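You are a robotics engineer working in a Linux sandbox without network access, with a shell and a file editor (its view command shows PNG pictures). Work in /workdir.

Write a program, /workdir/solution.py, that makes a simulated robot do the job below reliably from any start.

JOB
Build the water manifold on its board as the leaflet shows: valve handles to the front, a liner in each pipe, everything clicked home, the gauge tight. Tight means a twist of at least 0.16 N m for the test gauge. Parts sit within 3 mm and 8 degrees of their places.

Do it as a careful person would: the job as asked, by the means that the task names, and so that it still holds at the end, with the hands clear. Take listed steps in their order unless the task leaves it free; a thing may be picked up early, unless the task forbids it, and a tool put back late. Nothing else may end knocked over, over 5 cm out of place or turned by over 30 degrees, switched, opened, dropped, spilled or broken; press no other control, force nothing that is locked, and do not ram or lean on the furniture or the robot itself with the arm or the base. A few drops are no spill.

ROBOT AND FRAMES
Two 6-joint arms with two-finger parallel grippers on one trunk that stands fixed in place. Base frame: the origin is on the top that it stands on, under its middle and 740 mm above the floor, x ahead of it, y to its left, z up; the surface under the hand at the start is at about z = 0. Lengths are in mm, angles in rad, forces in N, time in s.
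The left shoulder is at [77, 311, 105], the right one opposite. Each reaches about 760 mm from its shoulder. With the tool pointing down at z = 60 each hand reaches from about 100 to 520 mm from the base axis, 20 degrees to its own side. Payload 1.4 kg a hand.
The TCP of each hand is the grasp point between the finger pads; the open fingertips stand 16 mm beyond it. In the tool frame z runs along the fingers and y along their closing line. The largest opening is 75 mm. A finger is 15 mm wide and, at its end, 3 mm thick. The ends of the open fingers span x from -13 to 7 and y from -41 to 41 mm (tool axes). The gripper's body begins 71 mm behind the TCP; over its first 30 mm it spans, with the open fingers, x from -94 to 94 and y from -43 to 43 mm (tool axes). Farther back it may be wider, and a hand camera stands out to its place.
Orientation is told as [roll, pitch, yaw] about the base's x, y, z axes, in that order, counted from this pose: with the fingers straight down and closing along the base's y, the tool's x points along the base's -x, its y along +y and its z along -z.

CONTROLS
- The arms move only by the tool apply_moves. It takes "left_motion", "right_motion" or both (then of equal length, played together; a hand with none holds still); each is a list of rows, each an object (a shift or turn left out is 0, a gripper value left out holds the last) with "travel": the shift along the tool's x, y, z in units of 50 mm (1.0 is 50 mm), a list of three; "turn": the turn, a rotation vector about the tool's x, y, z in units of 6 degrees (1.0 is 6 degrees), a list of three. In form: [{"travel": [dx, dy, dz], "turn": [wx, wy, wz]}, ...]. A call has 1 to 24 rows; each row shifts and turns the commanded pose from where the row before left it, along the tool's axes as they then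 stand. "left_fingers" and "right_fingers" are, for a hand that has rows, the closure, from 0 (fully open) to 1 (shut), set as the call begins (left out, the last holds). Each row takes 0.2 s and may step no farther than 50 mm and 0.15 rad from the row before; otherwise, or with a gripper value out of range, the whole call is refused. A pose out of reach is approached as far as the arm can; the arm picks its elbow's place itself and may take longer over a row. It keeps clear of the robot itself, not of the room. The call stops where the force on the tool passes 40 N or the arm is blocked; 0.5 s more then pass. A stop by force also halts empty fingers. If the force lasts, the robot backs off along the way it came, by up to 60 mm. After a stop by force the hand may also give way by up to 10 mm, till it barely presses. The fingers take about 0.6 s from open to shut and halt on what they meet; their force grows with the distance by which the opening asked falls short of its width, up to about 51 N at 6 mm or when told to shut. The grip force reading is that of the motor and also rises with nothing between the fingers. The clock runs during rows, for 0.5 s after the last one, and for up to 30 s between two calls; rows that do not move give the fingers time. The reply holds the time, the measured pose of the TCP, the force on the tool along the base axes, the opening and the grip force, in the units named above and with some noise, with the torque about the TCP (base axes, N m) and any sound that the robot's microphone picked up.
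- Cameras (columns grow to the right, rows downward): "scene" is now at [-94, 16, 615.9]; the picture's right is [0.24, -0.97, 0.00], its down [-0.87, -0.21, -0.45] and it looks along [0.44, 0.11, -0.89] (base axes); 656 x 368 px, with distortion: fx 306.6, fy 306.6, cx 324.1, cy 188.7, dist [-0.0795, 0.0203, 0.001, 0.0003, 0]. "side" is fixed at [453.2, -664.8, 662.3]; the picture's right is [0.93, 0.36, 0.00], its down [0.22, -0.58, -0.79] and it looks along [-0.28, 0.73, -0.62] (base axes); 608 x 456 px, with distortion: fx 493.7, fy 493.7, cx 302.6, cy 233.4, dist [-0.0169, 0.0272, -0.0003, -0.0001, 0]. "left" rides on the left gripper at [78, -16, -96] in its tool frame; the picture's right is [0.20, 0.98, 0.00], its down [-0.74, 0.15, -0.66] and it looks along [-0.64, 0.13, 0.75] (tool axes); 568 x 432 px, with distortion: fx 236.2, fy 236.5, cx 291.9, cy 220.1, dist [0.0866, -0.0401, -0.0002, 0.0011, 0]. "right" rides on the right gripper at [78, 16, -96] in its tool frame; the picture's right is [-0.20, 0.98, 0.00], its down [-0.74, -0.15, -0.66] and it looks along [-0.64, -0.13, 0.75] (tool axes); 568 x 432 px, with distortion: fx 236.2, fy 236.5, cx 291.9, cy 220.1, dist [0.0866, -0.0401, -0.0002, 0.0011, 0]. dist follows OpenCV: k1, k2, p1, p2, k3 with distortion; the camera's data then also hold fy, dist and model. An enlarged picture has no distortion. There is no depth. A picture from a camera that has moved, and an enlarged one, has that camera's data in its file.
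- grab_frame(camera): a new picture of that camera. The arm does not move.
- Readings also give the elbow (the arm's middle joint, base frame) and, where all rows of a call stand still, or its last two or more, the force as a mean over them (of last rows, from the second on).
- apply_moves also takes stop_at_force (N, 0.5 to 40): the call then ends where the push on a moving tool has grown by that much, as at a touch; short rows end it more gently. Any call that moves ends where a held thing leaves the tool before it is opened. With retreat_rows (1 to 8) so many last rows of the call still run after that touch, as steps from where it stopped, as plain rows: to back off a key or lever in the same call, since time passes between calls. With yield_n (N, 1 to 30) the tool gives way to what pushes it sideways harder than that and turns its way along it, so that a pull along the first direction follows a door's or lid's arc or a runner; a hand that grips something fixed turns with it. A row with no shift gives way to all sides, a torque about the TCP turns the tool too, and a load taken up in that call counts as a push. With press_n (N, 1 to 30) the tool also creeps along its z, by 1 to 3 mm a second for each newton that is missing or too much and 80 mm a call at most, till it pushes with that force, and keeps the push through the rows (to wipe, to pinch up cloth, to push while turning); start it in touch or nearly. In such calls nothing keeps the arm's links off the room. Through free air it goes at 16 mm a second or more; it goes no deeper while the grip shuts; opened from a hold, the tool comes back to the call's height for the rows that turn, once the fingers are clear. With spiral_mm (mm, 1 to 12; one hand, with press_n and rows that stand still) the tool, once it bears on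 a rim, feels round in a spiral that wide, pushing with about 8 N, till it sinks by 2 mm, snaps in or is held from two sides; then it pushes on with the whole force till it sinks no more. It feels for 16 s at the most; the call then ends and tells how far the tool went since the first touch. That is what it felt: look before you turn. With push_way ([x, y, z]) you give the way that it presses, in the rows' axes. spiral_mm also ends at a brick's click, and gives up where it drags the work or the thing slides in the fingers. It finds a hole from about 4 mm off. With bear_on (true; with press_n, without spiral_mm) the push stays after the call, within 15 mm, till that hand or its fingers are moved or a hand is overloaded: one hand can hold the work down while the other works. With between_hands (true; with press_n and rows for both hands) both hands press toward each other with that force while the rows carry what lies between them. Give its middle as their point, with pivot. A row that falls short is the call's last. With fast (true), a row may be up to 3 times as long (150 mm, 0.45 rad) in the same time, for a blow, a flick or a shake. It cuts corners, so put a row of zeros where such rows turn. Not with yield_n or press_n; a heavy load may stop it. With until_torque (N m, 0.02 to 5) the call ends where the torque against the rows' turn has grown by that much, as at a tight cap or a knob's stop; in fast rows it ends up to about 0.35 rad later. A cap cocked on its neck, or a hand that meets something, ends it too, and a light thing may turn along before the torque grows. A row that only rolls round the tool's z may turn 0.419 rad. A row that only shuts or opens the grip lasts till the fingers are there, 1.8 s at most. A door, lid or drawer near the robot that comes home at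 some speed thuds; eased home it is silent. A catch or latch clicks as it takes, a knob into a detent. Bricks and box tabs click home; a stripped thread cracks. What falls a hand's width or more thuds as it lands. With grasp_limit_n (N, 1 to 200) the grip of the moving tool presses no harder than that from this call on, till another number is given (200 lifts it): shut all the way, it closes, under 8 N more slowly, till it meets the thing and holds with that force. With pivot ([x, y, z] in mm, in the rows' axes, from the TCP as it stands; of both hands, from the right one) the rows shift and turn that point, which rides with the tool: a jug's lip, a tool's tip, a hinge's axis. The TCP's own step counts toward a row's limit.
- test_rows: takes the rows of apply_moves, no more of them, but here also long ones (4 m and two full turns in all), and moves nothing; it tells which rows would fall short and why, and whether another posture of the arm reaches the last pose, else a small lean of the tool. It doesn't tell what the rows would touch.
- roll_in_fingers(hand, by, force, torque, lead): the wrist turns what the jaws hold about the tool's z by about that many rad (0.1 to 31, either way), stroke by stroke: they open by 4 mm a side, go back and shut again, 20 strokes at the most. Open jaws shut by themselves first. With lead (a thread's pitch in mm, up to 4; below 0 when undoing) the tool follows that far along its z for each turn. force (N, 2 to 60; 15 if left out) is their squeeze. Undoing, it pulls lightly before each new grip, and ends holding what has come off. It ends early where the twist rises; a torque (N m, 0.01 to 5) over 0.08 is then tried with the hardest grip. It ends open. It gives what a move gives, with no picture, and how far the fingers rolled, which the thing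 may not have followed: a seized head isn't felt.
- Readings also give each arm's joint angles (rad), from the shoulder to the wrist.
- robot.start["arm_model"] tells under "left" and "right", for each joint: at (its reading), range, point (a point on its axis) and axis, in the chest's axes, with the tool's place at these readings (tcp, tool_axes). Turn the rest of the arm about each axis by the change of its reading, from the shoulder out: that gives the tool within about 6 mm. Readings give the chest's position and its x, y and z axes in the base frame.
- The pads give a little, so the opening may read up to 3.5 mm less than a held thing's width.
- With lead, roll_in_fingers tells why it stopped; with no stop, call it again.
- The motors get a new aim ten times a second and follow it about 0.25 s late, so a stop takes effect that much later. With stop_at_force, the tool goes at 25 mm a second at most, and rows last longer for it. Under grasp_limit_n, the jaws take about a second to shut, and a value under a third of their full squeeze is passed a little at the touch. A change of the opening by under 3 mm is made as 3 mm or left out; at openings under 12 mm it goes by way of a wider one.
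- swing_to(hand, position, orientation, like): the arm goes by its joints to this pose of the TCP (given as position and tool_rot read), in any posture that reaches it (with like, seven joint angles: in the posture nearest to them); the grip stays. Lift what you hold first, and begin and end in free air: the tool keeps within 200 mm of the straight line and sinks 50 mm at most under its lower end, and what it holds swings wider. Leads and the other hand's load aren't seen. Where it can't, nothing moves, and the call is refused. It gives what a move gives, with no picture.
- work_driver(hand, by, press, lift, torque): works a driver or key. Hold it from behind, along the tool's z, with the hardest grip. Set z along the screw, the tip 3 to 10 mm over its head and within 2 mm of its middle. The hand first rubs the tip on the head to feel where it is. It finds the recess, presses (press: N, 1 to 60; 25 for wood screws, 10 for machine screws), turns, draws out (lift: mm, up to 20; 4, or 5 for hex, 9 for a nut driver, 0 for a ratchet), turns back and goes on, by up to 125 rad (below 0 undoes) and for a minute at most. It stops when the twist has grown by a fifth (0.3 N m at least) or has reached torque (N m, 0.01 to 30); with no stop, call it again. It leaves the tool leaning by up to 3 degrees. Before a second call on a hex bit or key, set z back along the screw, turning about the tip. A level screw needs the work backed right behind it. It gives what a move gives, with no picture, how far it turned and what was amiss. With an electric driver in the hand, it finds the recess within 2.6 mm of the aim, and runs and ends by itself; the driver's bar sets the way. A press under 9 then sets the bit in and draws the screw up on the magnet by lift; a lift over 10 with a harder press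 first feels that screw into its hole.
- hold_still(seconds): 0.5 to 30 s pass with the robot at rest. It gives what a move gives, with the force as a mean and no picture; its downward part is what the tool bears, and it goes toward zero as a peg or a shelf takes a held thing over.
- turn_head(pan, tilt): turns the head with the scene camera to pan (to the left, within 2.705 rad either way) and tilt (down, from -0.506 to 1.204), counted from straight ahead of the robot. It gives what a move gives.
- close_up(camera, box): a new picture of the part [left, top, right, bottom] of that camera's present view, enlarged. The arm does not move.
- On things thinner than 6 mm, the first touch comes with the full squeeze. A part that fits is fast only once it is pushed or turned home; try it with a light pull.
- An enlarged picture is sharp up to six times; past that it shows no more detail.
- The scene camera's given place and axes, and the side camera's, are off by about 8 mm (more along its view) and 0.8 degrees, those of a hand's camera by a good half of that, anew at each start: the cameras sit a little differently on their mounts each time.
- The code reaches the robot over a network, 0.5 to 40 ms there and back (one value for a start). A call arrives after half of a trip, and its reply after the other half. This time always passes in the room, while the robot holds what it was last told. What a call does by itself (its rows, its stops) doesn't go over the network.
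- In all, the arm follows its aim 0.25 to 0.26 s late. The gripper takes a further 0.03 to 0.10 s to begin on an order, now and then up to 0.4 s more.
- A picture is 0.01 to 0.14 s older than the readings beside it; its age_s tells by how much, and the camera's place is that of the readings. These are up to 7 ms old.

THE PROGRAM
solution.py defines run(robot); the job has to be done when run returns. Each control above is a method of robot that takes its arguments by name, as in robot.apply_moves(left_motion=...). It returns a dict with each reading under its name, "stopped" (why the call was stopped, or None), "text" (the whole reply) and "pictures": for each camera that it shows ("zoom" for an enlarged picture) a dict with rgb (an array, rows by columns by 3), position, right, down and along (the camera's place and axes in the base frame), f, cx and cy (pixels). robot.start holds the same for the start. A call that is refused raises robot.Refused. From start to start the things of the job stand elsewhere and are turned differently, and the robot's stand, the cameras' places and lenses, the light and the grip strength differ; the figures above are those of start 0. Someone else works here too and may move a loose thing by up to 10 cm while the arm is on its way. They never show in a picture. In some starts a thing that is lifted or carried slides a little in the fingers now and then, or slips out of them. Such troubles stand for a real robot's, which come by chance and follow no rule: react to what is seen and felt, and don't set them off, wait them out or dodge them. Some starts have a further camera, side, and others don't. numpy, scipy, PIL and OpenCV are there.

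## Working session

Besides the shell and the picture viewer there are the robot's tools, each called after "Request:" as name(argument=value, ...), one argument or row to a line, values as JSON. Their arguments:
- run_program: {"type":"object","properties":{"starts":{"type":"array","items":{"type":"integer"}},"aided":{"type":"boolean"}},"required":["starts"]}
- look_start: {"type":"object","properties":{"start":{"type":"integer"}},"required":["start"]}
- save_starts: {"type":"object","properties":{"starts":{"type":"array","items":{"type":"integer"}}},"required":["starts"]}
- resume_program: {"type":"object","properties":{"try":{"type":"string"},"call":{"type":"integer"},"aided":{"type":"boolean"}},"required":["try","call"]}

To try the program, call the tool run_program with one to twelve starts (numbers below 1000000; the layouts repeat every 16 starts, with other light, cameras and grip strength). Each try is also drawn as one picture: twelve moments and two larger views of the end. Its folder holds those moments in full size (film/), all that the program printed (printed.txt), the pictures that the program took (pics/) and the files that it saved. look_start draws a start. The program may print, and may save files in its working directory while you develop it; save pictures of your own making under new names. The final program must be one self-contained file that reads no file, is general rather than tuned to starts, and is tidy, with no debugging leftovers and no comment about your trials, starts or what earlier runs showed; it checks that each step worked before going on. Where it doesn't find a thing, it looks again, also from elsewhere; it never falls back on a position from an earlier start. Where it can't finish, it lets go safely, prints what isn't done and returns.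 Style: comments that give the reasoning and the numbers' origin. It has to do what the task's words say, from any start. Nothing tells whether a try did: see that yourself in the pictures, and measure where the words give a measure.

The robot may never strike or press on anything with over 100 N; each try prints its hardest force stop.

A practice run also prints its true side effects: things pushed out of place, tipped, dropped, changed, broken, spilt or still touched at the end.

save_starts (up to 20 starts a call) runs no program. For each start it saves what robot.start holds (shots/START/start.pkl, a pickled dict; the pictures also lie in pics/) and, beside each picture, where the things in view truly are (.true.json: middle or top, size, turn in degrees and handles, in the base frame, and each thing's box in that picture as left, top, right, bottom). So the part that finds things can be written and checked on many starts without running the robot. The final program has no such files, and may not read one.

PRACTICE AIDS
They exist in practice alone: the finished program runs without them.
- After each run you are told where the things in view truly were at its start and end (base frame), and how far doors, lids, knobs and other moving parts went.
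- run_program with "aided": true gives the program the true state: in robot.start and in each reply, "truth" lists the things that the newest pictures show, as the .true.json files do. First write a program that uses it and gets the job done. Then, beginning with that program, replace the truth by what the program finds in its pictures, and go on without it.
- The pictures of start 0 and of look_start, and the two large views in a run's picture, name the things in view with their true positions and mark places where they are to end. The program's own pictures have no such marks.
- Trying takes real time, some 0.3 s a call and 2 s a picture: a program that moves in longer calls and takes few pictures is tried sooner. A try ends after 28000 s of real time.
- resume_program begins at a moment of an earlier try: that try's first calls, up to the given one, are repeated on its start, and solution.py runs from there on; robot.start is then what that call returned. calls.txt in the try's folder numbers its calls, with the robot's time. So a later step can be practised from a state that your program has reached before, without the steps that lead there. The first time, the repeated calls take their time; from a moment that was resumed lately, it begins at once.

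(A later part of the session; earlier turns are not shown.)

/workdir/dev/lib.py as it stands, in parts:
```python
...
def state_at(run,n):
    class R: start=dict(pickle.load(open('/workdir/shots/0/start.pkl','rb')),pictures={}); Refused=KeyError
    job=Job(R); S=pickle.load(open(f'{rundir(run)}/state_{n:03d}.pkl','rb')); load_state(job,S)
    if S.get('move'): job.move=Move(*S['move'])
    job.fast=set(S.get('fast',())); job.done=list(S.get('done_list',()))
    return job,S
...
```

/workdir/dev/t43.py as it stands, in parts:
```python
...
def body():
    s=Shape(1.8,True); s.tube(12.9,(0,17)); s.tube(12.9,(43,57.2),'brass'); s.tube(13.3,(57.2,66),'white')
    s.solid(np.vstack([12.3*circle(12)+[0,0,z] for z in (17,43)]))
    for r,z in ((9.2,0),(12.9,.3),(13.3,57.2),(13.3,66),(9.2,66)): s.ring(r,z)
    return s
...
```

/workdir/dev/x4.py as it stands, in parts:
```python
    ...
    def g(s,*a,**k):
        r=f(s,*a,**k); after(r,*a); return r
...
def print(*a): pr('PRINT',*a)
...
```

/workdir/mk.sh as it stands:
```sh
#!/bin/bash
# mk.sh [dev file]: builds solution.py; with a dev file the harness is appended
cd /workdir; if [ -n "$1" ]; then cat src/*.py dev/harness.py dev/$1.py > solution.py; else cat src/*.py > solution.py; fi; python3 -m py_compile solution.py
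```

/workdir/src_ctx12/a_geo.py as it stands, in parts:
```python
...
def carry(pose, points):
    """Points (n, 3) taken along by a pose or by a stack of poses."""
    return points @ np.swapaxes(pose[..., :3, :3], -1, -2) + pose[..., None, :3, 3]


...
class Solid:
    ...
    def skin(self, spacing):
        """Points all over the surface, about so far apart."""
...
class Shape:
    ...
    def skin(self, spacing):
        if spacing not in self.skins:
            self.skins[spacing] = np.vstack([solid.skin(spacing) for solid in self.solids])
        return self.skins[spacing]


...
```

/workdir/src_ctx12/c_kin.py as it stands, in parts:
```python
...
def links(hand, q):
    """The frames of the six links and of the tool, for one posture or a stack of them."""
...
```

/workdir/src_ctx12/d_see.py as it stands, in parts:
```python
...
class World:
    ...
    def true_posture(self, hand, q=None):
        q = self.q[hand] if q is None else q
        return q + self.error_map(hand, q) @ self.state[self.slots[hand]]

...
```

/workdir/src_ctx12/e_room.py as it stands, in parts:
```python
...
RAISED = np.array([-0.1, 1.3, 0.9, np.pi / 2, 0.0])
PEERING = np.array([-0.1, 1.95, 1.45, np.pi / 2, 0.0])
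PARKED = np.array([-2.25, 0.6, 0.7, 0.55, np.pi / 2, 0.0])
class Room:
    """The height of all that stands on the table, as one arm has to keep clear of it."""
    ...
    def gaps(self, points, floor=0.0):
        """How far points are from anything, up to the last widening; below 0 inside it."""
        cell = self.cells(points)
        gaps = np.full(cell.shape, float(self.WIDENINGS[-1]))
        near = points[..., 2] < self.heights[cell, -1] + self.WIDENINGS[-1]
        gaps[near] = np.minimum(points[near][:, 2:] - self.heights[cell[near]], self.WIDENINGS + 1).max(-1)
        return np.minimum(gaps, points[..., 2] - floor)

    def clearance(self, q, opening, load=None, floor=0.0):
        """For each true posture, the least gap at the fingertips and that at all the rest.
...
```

```bash
cd /workdir && cat src/i_job.py
```

```text
# ---------------------------------------------------------------------------------------------
# The job
# ---------------------------------------------------------------------------------------------

BAR_WEIGHT = 6.5
SNAPS = ('clamp', 'valve', 'pipe', 'cap')
SMALL = ('pipe', 'liner', 'cap')    # these are aimed by enlarged pictures


def steps():
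    """The leaflet's steps: each part, the thing it sits on, and its pose there."""
    yield 'bar', 'board', shift(z=CRADLE_FLOOR)
    yield 'first clamp', 'board', shift(0, PIN_Y, CRADLE_TOP)
    yield 'second clamp', 'board', shift(0, -PIN_Y, CRADLE_TOP)
    yield 'gauge', 'bar', shift(0, PORT_Y, PORT_TOP - GRIPS['gauge'].depth)
    for colour in OUTLETS:
        yield colour + ' valve', 'bar', shift(0, STUB_Y[colour], STUB_TOP - GRIPS['valve'].depth)
    for kind, under, top in (('pipe', 'valve', 66), ('liner', 'pipe', 83.8), ('cap', 'pipe', 85.3)):
        for colour in OUTLETS:
            yield f'{colour} {kind}', f'{colour} {under}', shift(z=top - GRIPS[kind].depth)


class Job:
    def __init__(self, robot):
        self.rig = Rig(robot)
        self.world = self.rig.world
        self.finder, self.planner = Finder(self.rig), Planner(self.world)
        self.hand = None    # the one at work; the other is parked
        self.move = None    # of the part in hand
        self.origin = None  # the parent and the pose from which that was taken
        self.troubles = Trouble, robot.Refused, np.linalg.LinAlgError
        self.done = []
        self.fast = set()   # the parts that were heard to snap home, and the gauge once tight

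    def use(self, hand):
        if self.hand not in (hand, None):
            self.rig.park(self.hand)
        self.hand = hand

    def holds(self, name):
        return self.world.things[name].parent in SIDE

    def held(self, name):
        """A held part's pose in the tool."""
        return inverse(self.world.pose(self.hand)) @ self.world.pose(name)

    def seat(self):
        return self.world.pose(self.move.parent) @ self.move.seat

    def over(self, name, rise):
        """The tool's pose that has the held part so high over its seat."""
        held = self.held(name)
        left = tilt_in_fingers(held, self.move.grasp) * (1 - self.move.share)
        return self.world.pose(self.move.parent) @ shift(z=rise) @ self.move.seat @ inverse(held @ nudge(left))

    def offset(self, name):
        """Where a part is thought to be, against its seat."""
        pose = inverse(self.world.pose(self.move.parent)) @ self.world.pose(name)
        return np.r_[pose[:3, 3] - self.move.seat[:3, 3], as_six(inverse(self.move.seat) @ pose)[3:]]

    def foot(self, name):
        """The lowest corners of a held part, in the tool."""
        corners = self.world.things[name].shape.corners()
        return carry(self.held(name), corners[corners[:, 2] < 2])

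    def height(self, name):
        """How high the highest point of a held part's foot is over its seat."""
        return carry(inverse(self.seat()) @ self.world.pose(self.hand), self.foot(name))[:, 2].max()

    def approach(self, name, parent, seat):
        """Brings a hand over a part, and returns that pose once the part is seen right under it."""
        world, rig = self.world, self.rig
        seen = False
        for _ in range(8):
            if not self.finder.known(name):
                self.use(None)
                self.finder.look_again(name)
                seen = False
            move = self.move = self.planner.plan(name, parent, seat, self.hand, seen)
            pose = world.pose(name)
            above = self.planner.raised(move.hand, pose @ move.grasp, self.planner.rises(name, pose, pose @ move.grasp)[0])
            off = as_six(inverse(world.pose(move.hand)) @ above)
            if seen and move.hand == self.hand and length(off[:3]) < 30 and length(off[3:]) < 0.45:
                return above
            self.use(move.hand)
            self.planner.failed.append((name, move.hand, above))    # unless the hand gets there and sees the part
            rig.travel(move.hand, posture(move.hand, above), move.width + move.spare)
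            seen = self.finder.spot(move.hand, name)
            if seen:
                self.planner.failed.pop()
        raise Trouble(f'the {name} cannot be made out')

    def take(self, name, parent, seat):
        """Closes a hand on a part, and lifts it unless it stands in its seat already."""
        world, rig, grip = self.world, self.rig, GRIPS[kind_of(name)]
        above = self.approach(name, parent, seat)
        hand, pose, seated = self.hand, world.pose(name), world.things[name].parent == parent
        tool = pose @ self.move.grasp
        self.origin = world.things[name].parent, inverse(world.pose(world.things[name].parent)) @ pose
        if abs(world.opening[hand] - self.move.width - self.move.spare) > 4:
            rig.set_fingers(hand, self.move.width + self.move.spare)
        self.planner.failed.append((name, hand, tool))      # unless the fingers close on it
        rig.steer(hand, above, 25)
        rig.steer(hand, self.planner.lifted(hand, tool, 15), 20)
        miss = rig.servo(hand, tool, 0.7 if kind_of(name) == 'liner' or self.move.spare < SPARE else 1.8, pace=10)
        if length(miss[0]) > 6 or abs(rig.set_fingers(hand, 0) - self.move.width) > 3.8:
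            self.finder.astray.add(name)
            raise Trouble(f'the fingers did not close on the {name}')
        self.planner.failed.clear()
        self.finder.end_hunt(name)
        self.finder.astray.discard(name)
        # The flat fingers square the part up and centre it; only its place in their plane stays.
        off = as_six(inverse(world.pose(hand)) @ tool) * [1, 0, 1, 0, 1, 0]
        world.put(name, hand, nudge(off) @ inverse(self.move.grasp), (0, 0, 0, 0, 0, 0.12 * (kind_of(name) == 'valve')))
        self.finder.loosen(name, 1.5)
        if seated and self.move.parent == parent:
            if len(grip.alike) > 1:
                turn = heading(inverse(world.pose(parent) @ seat) @ pose)
                step = 2 * np.pi / len(grip.alike)
                self.move = self.move._replace(seat=seat @ spin(2, step * round(turn / step)))
            return self.sight(name)
        rig.weight[hand] = BAR_WEIGHT * (name == 'bar')
        rig.steer(hand, self.planner.lifted(hand, tool, 25), 12)
        rig.servo(hand, self.planner.raised(hand, tool, self.planner.rises(name, pose, tool)[1]), 6, pace=25)
        self.finder.held(self.finder.close_up(hand, name, 15) if kind_of(name) in SMALL else rig.view(hand), name)

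    def sight(self, name, close=None):
        """Looks at the held part and its seat; failing that, in the other enlargement."""
        close = kind_of(name) in SMALL if close is None else close
        self.finder.shake(self.move.parent)
        seen = self.finder.sight(self.hand, name, close) or self.finder.sight(self.hand, name, not close)
        if not seen and self.move.parent != 'table':
            raise Trouble(f'the {name} or its seat cannot be made out')

    def keep_aim(self, name):
        aimed = self.planner.aim(name, self.move, (0,))
        if not aimed:
            raise Trouble(f'the {name} has shifted in the fingers')
        self.move = aimed

    def bring(self, name, rise):
        """Carries the held part over its seat, with room to spare should it slide, and looks at both."""
        load = self.world.things[name].shape, self.held(name)
        above = self.planner.raised(self.hand, self.over(name, rise), HOVER)
        self.rig.travel(self.hand, self.rig.reach(self.hand, above), load=load)
        self.sight(name, False)
        self.keep_aim(name)

    def enter(self, name):
        """Gets the held part's foot into its seat. Where it lands on the rim, it is lifted and aimed anew."""
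        rig, hand, mouth = self.rig, self.hand, GRIPS[kind_of(name)].depth
        # A miss that the pictures do not show is searched for on a small circle.
        for aside in shift(*np.vstack([np.zeros((2, 3)), 1.3 * circle(6)[[0, 3, 1, 4, 2, 5]]]).T):
            rig.servo(hand, aside @ self.over(name, mouth + 5), 1.5, self.foot(name))
            self.sight(name)
            if kind_of(name) in SMALL:
                self.finder.cross_check(name)
            self.keep_aim(name)
            rig.servo(hand, aside @ self.over(name, mouth + 2.5), 0.6, self.foot(name))
            for rise in (mouth - 3, mouth - 8):
                rig.steer(hand, aside @ self.over(name, rise), 4, free=False)
            if name == 'bar':
                # The cradles' end walls have no lead-in: an end that lands on one is slid off it.
                for along in (0, 4, -4, 0):
                    rig.steer(hand, shift(*along * self.seat()[:3, 1]) @ self.over(name, 14), 4, free=False)
            self.sight(name)
            if self.height(name) < mouth - (4.5 if name == 'bar' else 2.5):
                return
        raise Trouble(f'the {name} does not enter its seat')

    def lower(self, name):
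        """Lowers the held part till it is home or holds the hand up. A liner falls the rest of the way."""
        lowest = 6 if kind_of(name) == 'liner' and self.move.parent != 'table' else -4
        for rise in np.arange(self.offset(name)[2] - 7, lowest - 5, -7):
            self.rig.steer(self.hand, self.over(name, max(rise, lowest)), 4, free=False)
            if self.offset(name)[2] > rise + 5:
                break

    def let_go(self, name):
        """Opens the fingers with the arm slack, and draws the hand up and clear."""
        world, rig, hand, kind = self.world, self.rig, self.hand, kind_of(name)
        rig.weight[hand] = 0.0
        rig.play(hand, [rig.lead(hand, world.q[hand], 0.5)] * 2)
        proud = kind in SNAPS and name not in self.fast and self.move.parent != 'table'
        world.put(name, self.move.parent, self.move.seat @ shift(z=proud * max(0, self.offset(name)[2])),
                  (0.4, 0.4, 2, 0.008, 0.008, 0.1 * (kind == 'valve')))
        for touched in (name, name, self.move.parent):
            self.finder.shake(touched)
        rig.set_fingers(hand, self.move.width + 12)
        top = carry(world.pose(name), world.things[name].shape.corners())[:, 2].max()
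        tool = world.pose(hand)
        rig.steer(hand, shift(z=12) @ tool, 8)
        rig.steer(hand, self.planner.raised(hand, tool, max(top, Room.LOOSE_TOP) + 30 - tool[2, 3]), 20)

    def set_down(self, name):
        self.bring(name, 15)
        self.lower(name)
        self.let_go(name)
        self.world.doubt(self.world.things[name].slot, (2, 2, 0, 0, 0, 0))
        if name not in self.finder.LOOSE or lean(self.move.seat) > 0.1:     # it may roll, or fall off its narrow foot
            self.finder.astray.add(name)

    def screw(self):
        """Screws the gauge in, stroke by stroke, and tightens it."""
        world, rig, hand = self.world, self.rig, self.hand
        level = list(PITCHES).index(0)
        seat = self.seat()
        tools = seat @ shift(z=2) @ grasps(GRIPS['gauge'])[level]
        free = np.isfinite(self.planner.seating(Room(world, hand, ['gauge', *SIDE]), 'gauge', seat @ grasps(GRIPS['gauge'])[level]))
        # A stroke goes clockwise over the longest run of headings that the arm has room for.
        joined = free & np.roll(free, 1) & (abs(np.diff(posture(hand, tools)[np.arange(-1, len(tools)), 5])) < 1)
        runs = [np.argmin(np.roll(joined, -1 - i)[::-1]) for i in range(len(tools))]
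        first, stroke = tools[np.argmax(runs)], max(runs) * 15 * DEG
        if stroke < 0.5:
            raise Trouble('there is no room to turn the gauge')

        def turn(start, end, push=0.0):
            """Turns the tool clockwise about the port. Returns the twist, by the lag of the wrist's roll."""
            angles = np.linspace(start, end, int(abs(end - start) / 0.13) + 2)[1:]
            lag = rig.follow(hand, seat @ spin(2, -angles) @ inverse(seat) @ first, push)
            return SIDE[hand] * lag[5] * STIFFNESS[5] / 1000

        def regrip(angle, squeeze):
            rig.set_fingers(hand, GRIPS['gauge'].width + 12)
            turn(angle, 0)
            rig.servo(hand, first, 1.5)
            if abs(rig.set_fingers(hand, 0, squeeze) - GRIPS['gauge'].width) > 4:
                raise Trouble('the gauge is out of its port')

        world.put('gauge', 'bar', self.move.seat, (0.3, 0.3, 0.5, 0.008, 0.008, 0))
        angle = (heading(first) - heading(world.pose(hand)) + 0.2) % (2 * np.pi) - 0.2
        # The thread has four turns. A grip of 8 N slips at about 0.25 N m, which ends the free run
        # gently; one of 20 N slips at about 0.55 N m, well over the twist asked for and friction.
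        for _ in range(int(6 * 2 * np.pi / stroke) + 3):
            regrip(angle, 8)
            angle = stroke
            if turn(0, stroke, 2) > 0.15:
                regrip(angle, 20)
                twists = []
                for angle in np.arange(0.1, 0.51, 0.1):
                    twists.append(turn(angle - 0.1, angle))
                if max(twists) > 0.35:
                    return self.fast.add('gauge')
        raise Trouble('the gauge does not get tight')

    def is_home(self, name):
        """Looks at a part that was let go. Half the allowed turn leaves room for the look's own error."""
        view = self.finder.close_up(self.hand, name, 10, 30) if kind_of(name) in SMALL else self.rig.view(self.hand)
        if not (name in self.finder.settle(view, self.finder.in_sight(view, name)) or name in self.fast):
            self.world.things[name].parent = None
            return False
        off = self.offset(name)
        if kind_of(name) in SNAPS:
            return name in self.fast and abs(off[5]) < 4 * DEG
        # The clamps and the caps only snap home with the bar and the liners right down.
        return name == 'gauge' or abs(off[2]) < 4

    def advance(self, name, parent, seat, misses):
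        """Takes a part on by one move, from wherever it is. Tells whether it is then home."""
        kind = kind_of(name)
        if not self.holds(name):
            self.take(name, parent, seat)
        snaps = self.rig.snaps
        carried = self.move.parent == 'table' or self.height(name) > GRIPS[kind].depth or length(self.offset(name)[:2]) > 8
        if carried:
            aimed = misses < 2 and self.move.seat is not None and self.planner.aim(name, self.move, GRIPS[kind].alike)
            self.move = aimed or self.planner.rest(name, self.move)
            if self.move.parent == 'table':
                self.set_down(name)
                return False
            self.bring(name, GRIPS[kind].depth)
            self.enter(name)
        if name == 'gauge':
            self.screw()
        else:
            self.lower(name)
            # A hand that leans far would push askew, so it first takes the part anew in its seat.
            if kind in SNAPS and name not in self.fast and not (carried and lean(self.move.grasp) < 143 * DEG):
                self.rig.press(self.hand, self.over(name, 0), snaps)
            if self.rig.snaps > snaps:
                self.fast.add(name)
        self.let_go(name)
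        return self.is_home(name)

    def back_off(self, name):
        """After a failure the hand goes straight up till it is clear, with the part if it holds it."""
        world, rig, hand = self.world, self.rig, self.hand
        if self.holds(name) and name in self.fast:
            return self.let_go(name)
        load = (world.things[name].shape, self.held(name)) if self.holds(name) else None
        if not load:
            rig.set_fingers(hand, max(world.opening[hand], self.move.width + self.move.spare))
        rises = np.arange(0, 130, 10)
        poses = self.planner.raised(hand, np.array([world.pose(hand)] * len(rises)), rises)
        true = posture(hand, poses)
        within = np.flatnonzero(joint_room(true) > 0)
        if len(within):
            gaps = np.minimum(*Room(world, hand).clearance(true[within], world.opening[hand], load, Room.LOOSE_TOP))
            rig.servo(hand, poses[within[np.minimum(gaps, 12).argmax()]], 4, pace=10)

    def mark_slip(self, name, parent, seat):
        """A part that has slipped is taken to be in its seat if it was over that, else where it came from."""
        over_seat = length((inverse(self.world.pose(parent) @ seat) @ self.world.pose(self.hand))[:2, 3]) < 20
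        self.world.put(name, *((parent, seat) if over_seat else self.origin), (1, 1, 1, 0.02, 0.02, 0))
        self.finder.astray.add(name)

    def fit(self, name, parent, seat):
        """Tries to get a part from where it lies to its seat. One that keeps missing is set down and taken anew."""
        misses = troubles = 0
        for _ in range(14):
            try:
                if self.advance(name, parent, seat, misses):
                    return True
                misses = 0
            except self.troubles as trouble:
                print(f'Trying again: {trouble}.')
                if isinstance(trouble, Slip):
                    self.mark_slip(name, parent, seat)
                misses, troubles = (misses + 1) * self.holds(name), troubles + 1
                self.calmly(self.back_off, name)
            if troubles > 3 and not self.holds(name):
                return False
        raise Trouble(f'the {name} could not be fitted')

    def push_home(self, name):
        """Pushes on a clamp with the shut fingers, as the gauge leaves no room to grip it."""
        world, rig = self.world, self.rig
        hand, grasp = self.planner.pushing(name)
        self.use(hand)
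        above = self.planner.raised(hand, world.pose(name) @ grasp, GRIPS['hump'].depth + HOVER)
        rig.travel(hand, rig.reach(hand, above), 1)
        world.doubt(world.things[name].slot, (0, 0, 2, 0, 0, 0))
        view = rig.view(hand)
        self.finder.settle(view, self.finder.in_sight(view, name))
        rig.servo(hand, shift(z=6) @ world.pose(name) @ grasp, 1.5)
        rig.press(hand, world.pose(name) @ grasp, rig.snaps)
        rig.steer(hand, above, 12)

    def do_step(self, parts):
        """Fits the parts of one step. One that gives trouble waits, as its neighbours may be in its way."""
        for _ in range(len(parts) + 4):
            name, parent, seat = parts.pop(0)
            if self.fit(name, parent, seat):
                self.done.append(name)
            else:
                if not parts and self.world.things[name].parent == 'table':
                    self.finder.forget(name)    # it may have been mistaken
                parts.append((name, parent, seat))
            # A sideways push on a tall part rolls the bar, which can lever a clamp off its catch.
            if self.rig.popped:
                self.rig.popped = False
                for clamp in (part for part in self.done if kind_of(part) == 'clamp'):
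                    self.calmly(self.push_home, clamp)
            if not parts:
                return
        raise Trouble(f'the {parts[0][0]} could not be fitted')

    def build(self):
        self.finder.survey()
        for _, parts in groupby(steps(), lambda step: kind_of(step[0])):
            self.do_step(list(parts))

    def give_up(self):
        for name in [name for name, _, _ in steps() if self.holds(name)]:
            self.move = self.planner.rest(name, self.move)
            self.set_down(name)

    def calmly(self, action, *arguments):
        """Does what can be done of an action that only clears up."""
        try:
            if self.hand:
                action(*arguments)
        except self.troubles as trouble:
            print(f'While clearing up: {trouble}.')


def run(robot):
    job = Job(robot)
    try:
        job.build()
    except job.troubles as trouble:
        print(f'Stopping: {trouble}.')
        job.calmly(job.give_up)
    job.calmly(job.use, None)
    left = [name for name, _, _ in steps() if name not in job.done]
    print('Not fitted: ' + ', '.join(left) + '.' if left else 'The manifold is built.')
```

```bash
cd /workdir && grep -n "def \|^class " src/d_see.py && sed -n '/def without/,/def /p' src/d_see.py && sed -n '/def scan/,$p' src/d_see.py && cat dev/t66.py && cat dev/t65.py | head -60
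```

```text
6:class Lens:
7:    def __init__(self, picture):
13:    def pixels(self, points):
25:    def shows(self, points, border=4):
30:class View(Lens):
34:    def __init__(self, camera, picture, table_colour):
41:    def heeding(self, pixels):
47:    def changed_since(self, earlier):
52:    def look_up(self, maps, layer, pixels):
58:    def colour_maps(self, blur):
70:    def colour_distance(self, colour, pixels):
77:    def colour_share(self, colours, pixels, size):
84:    def edge_maps(self, blur):
101:    def score(self, pixels, normals, spots, colours, blur):
110:    def edges_across(self, pixels, normals, reach):
129:def within(values, limits, soft):
133:class Samples:
136:    def __init__(self, world, view, names, state):
178:class Thing:
179:    def __init__(self, shape, slot):
185:class World:
195:    def __init__(self):
213:    def add_errors(self, spread):
220:    def add(self, name, shape):
223:    def put(self, name, parent, pose, spread):
231:    def doubt(self, slot, spread, axes=np.eye(4)):
235:    def age(self):
241:    def note(self, reply):
258:    def has_moved(self, hand, q):
263:    def error_map(self, hand, q):
272:    def true_posture(self, hand, q=None):
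276:    def read_for(self, hand, true):
283:    def frames(self, state=None):
288:        def hang(name, parent, pose, slot):
312:    def pose(self, name):
315:    def middle(self, name):
318:    def screens(self, frames, camera=None):
328:    def without(self, view, names):
338:    def root(self):
345:    def rough_fit(self, view, samples, root):
369:    def fit(self, view, names):
408:    def accept(self, match):
411:    def observe_height(self, name, point, height):
417:    def scan(self, view, shape, places, turns, step, count):
472:class Match:
475:    def __init__(self, names):
480:    def merit(self, name):
483:    def good(self, name):
488:    def sound(self, name):
    def without(self, view, names):
        """The view with no colours where these things or arms show."""
        frames, free = self.frames(), np.ones(view.size[::-1], np.uint8)
        for name, shape, pose, _ in self.screens(frames, view.camera):
            for solid in shape.solids if name in names else ():
                points = carry(inverse(frames[view.camera + ' camera'][0]) @ pose, solid.skin(25))
                if np.any(points[:, 2] > 20):
                    cv2.fillConvexPoly(free, cv2.convexHull(np.int32(view.pixels(points[points[:, 2] > 20]))), 0)
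        return view.heeding(free) if names else view

    def root(self):
    def scan(self, view, shape, places, turns, step, count):
        """The best few poses among turns at places `step` apart: by colour first, then by edges too."""
        to_camera = inverse(self.pose(view.camera + ' camera'))
        centre, size = shape.middle(), np.ptp(shape.corners(), axis=0).max()
        middles = carry(to_camera, places + carry(turns, centre[None]).mean(0))
        near = []   # for each of its main colours, the places where that shows
        for colour in np.unique(shape.spots[:, 3]).astype(int):
            spots = shape.spots[shape.spots[:, 3] == colour, :3]
            if len(spots) > 0.2 * len(shape.spots):
                reach = (np.median(length(spots - centre)) + step) * view.focal[0] / middles[:, 2]
                near.append(view.colour_distance(colour, view.pixels(middles)) < reach)
        keep = np.any(near, 0) & view.shows(middles)
        places, lacking, outlines = places[keep], ~np.all(near, 0)[keep], {}
        poses, scores, top = [np.zeros((0, 4, 4))], [np.zeros(0)], 0
        for batch in np.array_split(turns, min(len(turns), len(turns) * len(places) // 40000 + 1)):
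            guesses = (shift(*places.T)[:, None] @ batch).reshape(-1, 4, 4)
            local = to_camera @ guesses
            middles, eyes = carry(local, centre[None])[:, 0], inverse(local)[:, :3, 3]
            # Poses that are seen from about the same side and distance share one outline.
            kinds = np.rint(2.5 * unit(eyes)) @ [1, 8, 64] + 512 * np.rint(np.log2(length(middles)))
            shown = view.shows(middles)
            for kind in np.unique(kinds[shown]):
                group = np.flatnonzero(shown & (kinds == kind))
                if kind not in outlines:
                    outlines[kind] = [self.random.permutation(rows) for rows in shape.seen_from(eyes[group].mean(0))]
                edges, spots = outlines[kind][0][:70], outlines[kind][1][:24]
                if len(spots) < 3:
                    continue
                scale = view.focal[0] / length(middles[group]).mean()
                blur = max(1, 0.5 * step * scale)
                colours = spots[:, 3].astype(int)
                tint = view.look_up(view.colour_maps(2), colours[:8], view.pixels(carry(local[group], spots[:8, :3])))
                group = group[tint.mean(1) > 0.25]
                for few, least in ((14, 0.25), (70, 0.3)):
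                    pixels = view.pixels(carry(local[group], edges[:few, :3]))
                    along = view.pixels(carry(local[group], edges[:few, :3] + 0.1 * edges[:few, 3:6])) - pixels
                    score = view.score(pixels, along[..., ::-1] * [-1, 1],
                                       view.pixels(carry(local[group], spots[:few // 3, :3])), colours[:few // 3], blur)
                    least = max(least, 0.5 * max(top, score.max(initial=0)))
                    group, score = group[score > least], score[score > least]
                top = max(top, score.max(initial=0))
                # A colour that goes on all round the thing, as white does on a lit table, speaks for nothing.
                share = view.colour_share(colours, view.pixels(middles[group]), 2.5 * size * scale)
                poses.append(guesses[group])
                scores.append(score - 0.6 * np.maximum(0, share - 0.25) - 0.2 * lacking[group // len(batch)])
        poses, scores, found = np.concatenate(poses), np.concatenate(scores), []
        middles = carry(poses, centre[None])[:, 0]
        while len(found) < count and np.any(scores > 0):
            best = scores.argmax()
            found.append((scores[best], poses[best]))
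            along_x, _, along_z = np.sum(poses[:, :3, :3] * poses[best, :3, :3], 1).T
            scores[(along_z > 0.75) & (shape.is_round | (along_x > 0.25)) & (length(middles - middles[best]) < 3 * step)] = 0
        return found


class Match:
    """The outcome of a fit: for each thing the shares of it in view, of edges met and of right colour."""

    def __init__(self, names):
        self.shown, self.edges, self.colour = (dict.fromkeys(names, 0.0) for _ in range(3))
        self.state = self.cover = None
        self.strain = 0.0   # how far the fit moved the filter, in standard deviations

    def merit(self, name):
        return self.edges[name] + 0.5 * self.colour[name] + 0.6 * self.shown[name] - 0.02 * self.strain

    def good(self, name):
        """Whether a thing that was searched for is there. Glare may wash out some of its colour."""
        edges, colour = self.edges[name], self.colour[name]
        return self.shown[name] > 0.25 and (min(edges, colour) > 0.45 or (edges > 0.75 and colour > 0.3))

    def sound(self, name):
        """Whether a thing is where it was expected. In a shadow its edges may make up for its colour."""
        return self.shown[name] > 0.12 and self.edges[name] + 0.5 * min(self.colour[name], 0.55) > 0.72
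exec(open('/workdir/dev/lib.py').read())
job,S=state_at('044',164); w=job.world; h='right'; w.q['left']=PARKED
q=w.true_posture(h); R=Room(w,h); goal=w.true_posture(h,PARKED)
N=[q,np.r_[q[0],RAISED],np.r_[-1.9,RAISED],goal]
for a,b in zip(N,N[1:]):
    Q=np.linspace(a,b,40); g=np.array(R.clearance(Q,75,None,66)); print(g.min(1),g.argmin(1),tool_pose(h,Q[g.min(0).argmin()])[:3,3])
print(tool_pose(h,N[1])[:3,3],tool_pose(h,q)[:3,3],tool_pose(h,goal)[:3,3])
exec(open('/workdir/dev/lib.py').read())
def vat(run,n):
    d=rundir(run); L=load_log(d)
    class R: start=dict(pickle.load(open('/workdir/shots/0/start.pkl','rb')),pictures={}); Refused=KeyError
    job=Job(R); V=[v for v in load_all(d+'/views.pkl') if v[1]==n and v[0]=='before'][0]; S=V[3]; load_state(job,S)
    r=unpack(L[S['i']][2]); p=r['pictures'].get('zoom') or r['pictures'][V[2]]
    return job,View(V[2],p,job.rig.table_colour[V[2]])
def show(name,leads,k=4):
    return ' | '.join('%.2f %d/%d/%d %s %s t%d'%(l.merit,100*l.match.shown[name],100*l.match.edges[name],100*l.match.colour[name],l.parent[:5],l.place.round().astype(int),lean(l.pose)/DEG) for l in sorted(leads,key=lambda l:-l.merit)[:k])
if __name__=='__main__':
  name='white valve'
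  for n,place,r in ((288,(371,342),130),(289,(382,249),24),(291,(381,250),130),(292,(381,250),24),(315,(300,480),130),(316,(300,480),24),(318,(300,480),130),(319,(300,480),24),(341,(360,300),130),(342,(360,300),24)):
    job,view=vat('041_start29',n); t=time.time(); L=job.finder.fallen(name,[view],around(place,r)); print(n,'%.0fs'%(time.time()-t),show(name,L,3))
```

```bash
cd /workdir && export OMP_NUM_THREADS=1 && ./mk.sh && cat > dev/t67.py <<'E'
exec(open('/workdir/dev/lib.py').read())
job,S=state_at('044',164); w=job.world
for h in ('right','left'):
    w.q['left' if h=='right' else 'right']=PARKED
    R=Room(w,h); goal=w.true_posture(h,PARKED)
    for yaw in (-1.9,-2.25,-1.6):
        Q=np.linspace(np.r_[yaw,RAISED],goal,20); g=np.array(R.clearance(Q,75,None,66)); print(h,yaw,g.min(0).round().astype(int))
    Q=np.linspace(np.r_[-1.9,RAISED],goal,20)
    P=links(h,Q)
    for link,shape in w.body[h]:
        pts=carry(P[link],shape.skin(20)); g=R.gaps(pts); i=np.unravel_index(g.argmin(),g.shape); print(link,g.min().round(),i[0],pts[i].round())
    for yaw in (-1.1,-0.6,0.1,0.9):
        print('peer',yaw,np.array(R.clearance(np.r_[yaw,PEERING][None],75,None,66)).ravel().round())
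E
python3 dev/t67.py
```

```text
right -1.9 [28 28 28 28 28 28 28 28 28 28 28 28 28 28 28 21 21 15 15 15]
right -2.25 [28 28 28 28 28 28 28 28 28 28 28 28 28 28 28 28 21 21 15 15]
right -1.6 [28 28 28 28 28 28 28 28 28 28 28 28 28 28 24 21 21 15 15 15]
1 15.0 19 [ -17. -427.  235.]
2 28.0 0 [  43. -252.  344.]
3 28.0 0 [ -25. -432.  500.]
3 28.0 0 [ -52. -528.  517.]
0 -0.0 0 [  56. -250.   -0.]
6 28.0 0 [-108. -613.  483.]
6 28.0 0 [   1. -563.  355.]
peer -1.1 [-118.  -91.]
peer -0.6 [  3. -91.]
peer 0.1 [28. 28.]
peer 0.9 [28. 28.]
left -1.9 [28 28 28 28 28 28 28 28 28 28 28 28 28 28 28 28 28 28 28 28]
left -2.25 [28 28 28 28 28 28 28 28 28 28 28 28 28 28 28 28 28 28 28 28]
left -1.6 [28 28 28 28 28 28 28 28 28 28 28 28 28 28 28 28 28 28 28 28]
1 28.0 0 [ 92. 305.  77.]
2 28.0 0 [103. 272. 344.]
3 28.0 0 [ 47. 456. 500.]
3 28.0 0 [  9. 548. 517.]
0 -0.0 0 [ 94. 262.  -0.]
6 28.0 0 [  2. 650. 483.]
6 28.0 0 [  1. 563. 355.]
peer -1.1 [28. 28.]
peer -0.6 [28. 28.]
peer 0.1 [28. 28.]
peer 0.9 [28. 28.]
```

View /workdir/start0/pics/000_side.png

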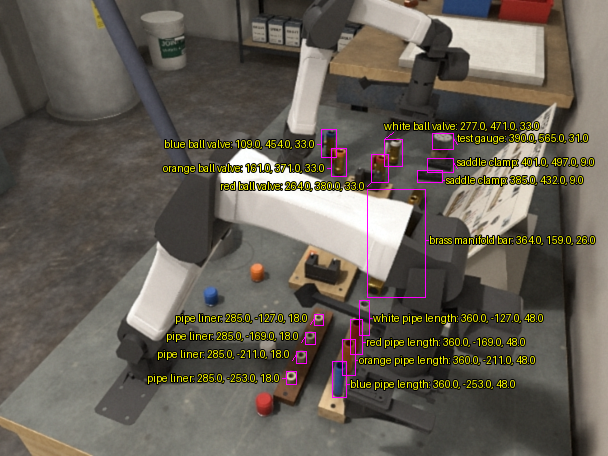

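```bash
cd /workdir; ls runs/043*/ | head -20; ls shots | tr '\n' ' '
```

```text
calls.txt
film
film.png
pics
printed.txt
solution.py
0 1 10 11 12 13 14 15 2 3 4 5 6 7 8 9 
```

```bash
cd /workdir && export OMP_NUM_THREADS=1 && sed -n 185,240p src/d_see.py && sed -n 405,416p src/d_see.py
```

```text
class World:
    # An arm's errors: per joint a fixed offset and a bending under the arm's weight (rad per N m),
    # the place of its foot, and per joint a rest that changes as the arm moves.
    OFFSET = np.array([0.03, 0.03, 0.03, 0.03, 0.03, 0.03])
    BENDING = np.array([0.0, 0.004, 0.007, 0.025, 0.025, 0.02])
    FOOT = np.array([7.0, 7.0, 7.0])
    DRIFT = np.array([0.007, 0.007, 0.007, 0.01, 0.01, 0.01])
    HAND_MOUNT = (4, 2.5, 4, 0.008, 0.008, 0.008)
    HEAD_MOUNT = (8, 8, 12, 0.014, 0.014, 0.014)

    def __init__(self):
        self.state, self.cover = np.zeros(0), np.zeros((0, 0))
        self.things, self.slots = {}, {}
        self.q, self.opening = {}, {}
        self.head = np.eye(4)
        self.random = np.random.default_rng(0)
        self.slots['scene camera'] = self.add_errors(self.HEAD_MOUNT)
        for hand, side in SIDE.items():
            self.slots[hand] = self.add_errors(np.r_[self.OFFSET, self.BENDING, self.FOOT, self.DRIFT])
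            self.slots[hand + ' camera'] = self.add_errors(self.HAND_MOUNT)
            for sign in (-1, 1):
                self.things[f'{hand} finger {sign}'] = Thing(finger_shape(sign), None)
        self.body = {hand: [(1, link_shape((-28, 28), 32, (-25, 295))), (2, link_shape((-40, 280), 38, (-10, 95))),
                            (3, link_shape((-35, 100), 38, (-35, 35))), (3, link_shape((42, 106), 32, (30, 100))),
                            (0, post_shape(52, 140)), (6, palm_shape()), (6, camera_shape(side))]
                     for hand, side in SIDE.items()}
        self.guarded = {hand: guarded_shape(side) for hand, side in SIDE.items()}

    def add_errors(self, spread):
        n = len(self.state)
        self.state = np.r_[self.state, np.zeros(len(spread))]
        self.cover = np.pad(self.cover, (0, len(spread)))
        self.cover[n:, n:] = np.diag(np.square(spread))
        return slice(n, len(self.state))

    def add(self, name, shape):
        self.things[name] = Thing(shape, self.add_errors(np.zeros(6)))

    def put(self, name, parent, pose, spread):
        """Sets a thing anew, with the doubt along and about its own axes; on the table, the table's axes."""
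        thing = self.things[name]
        thing.parent, thing.pose = parent, pose
        self.state[thing.slot] = self.cover[thing.slot] = self.cover[:, thing.slot] = 0
        level = inverse(pose) @ shift(*thing.shape.middle(pose))
        self.doubt(thing.slot, spread, level if parent == 'table' else np.eye(4))

    def doubt(self, slot, spread, axes=np.eye(4)):
        moves = twist_map(axes) * spread
        self.cover[slot, slot] += moves @ moves.T

    def age(self):
        """Picture after picture repeats the models' errors, so the filter must not grow ever surer."""
        for name, thing in self.things.items():
            if thing.slot and name != 'board':
                self.doubt(thing.slot, (0.3, 0.3, 0, 0, 0, 0.002) if thing.parent == 'table' else (0.05, 0.05, 0.05, 0, 0, 0))

        match.samples, match.hit, match.misses = samples, hit, misses
        return match

    def accept(self, match):
        self.state, self.cover = match.state, match.cover

    def observe_height(self, name, point, height):
        """Takes in that this point of a thing lies so high."""
        row = (twist_map(shift(*-point)) @ self.frames()[name][1])[2]
        gain = self.cover @ row / (row @ self.cover @ row + 0.7 ** 2)
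        self.state, self.cover = self.state + gain * (height - point[2]), self.cover - np.outer(gain, row @ self.cover)
```

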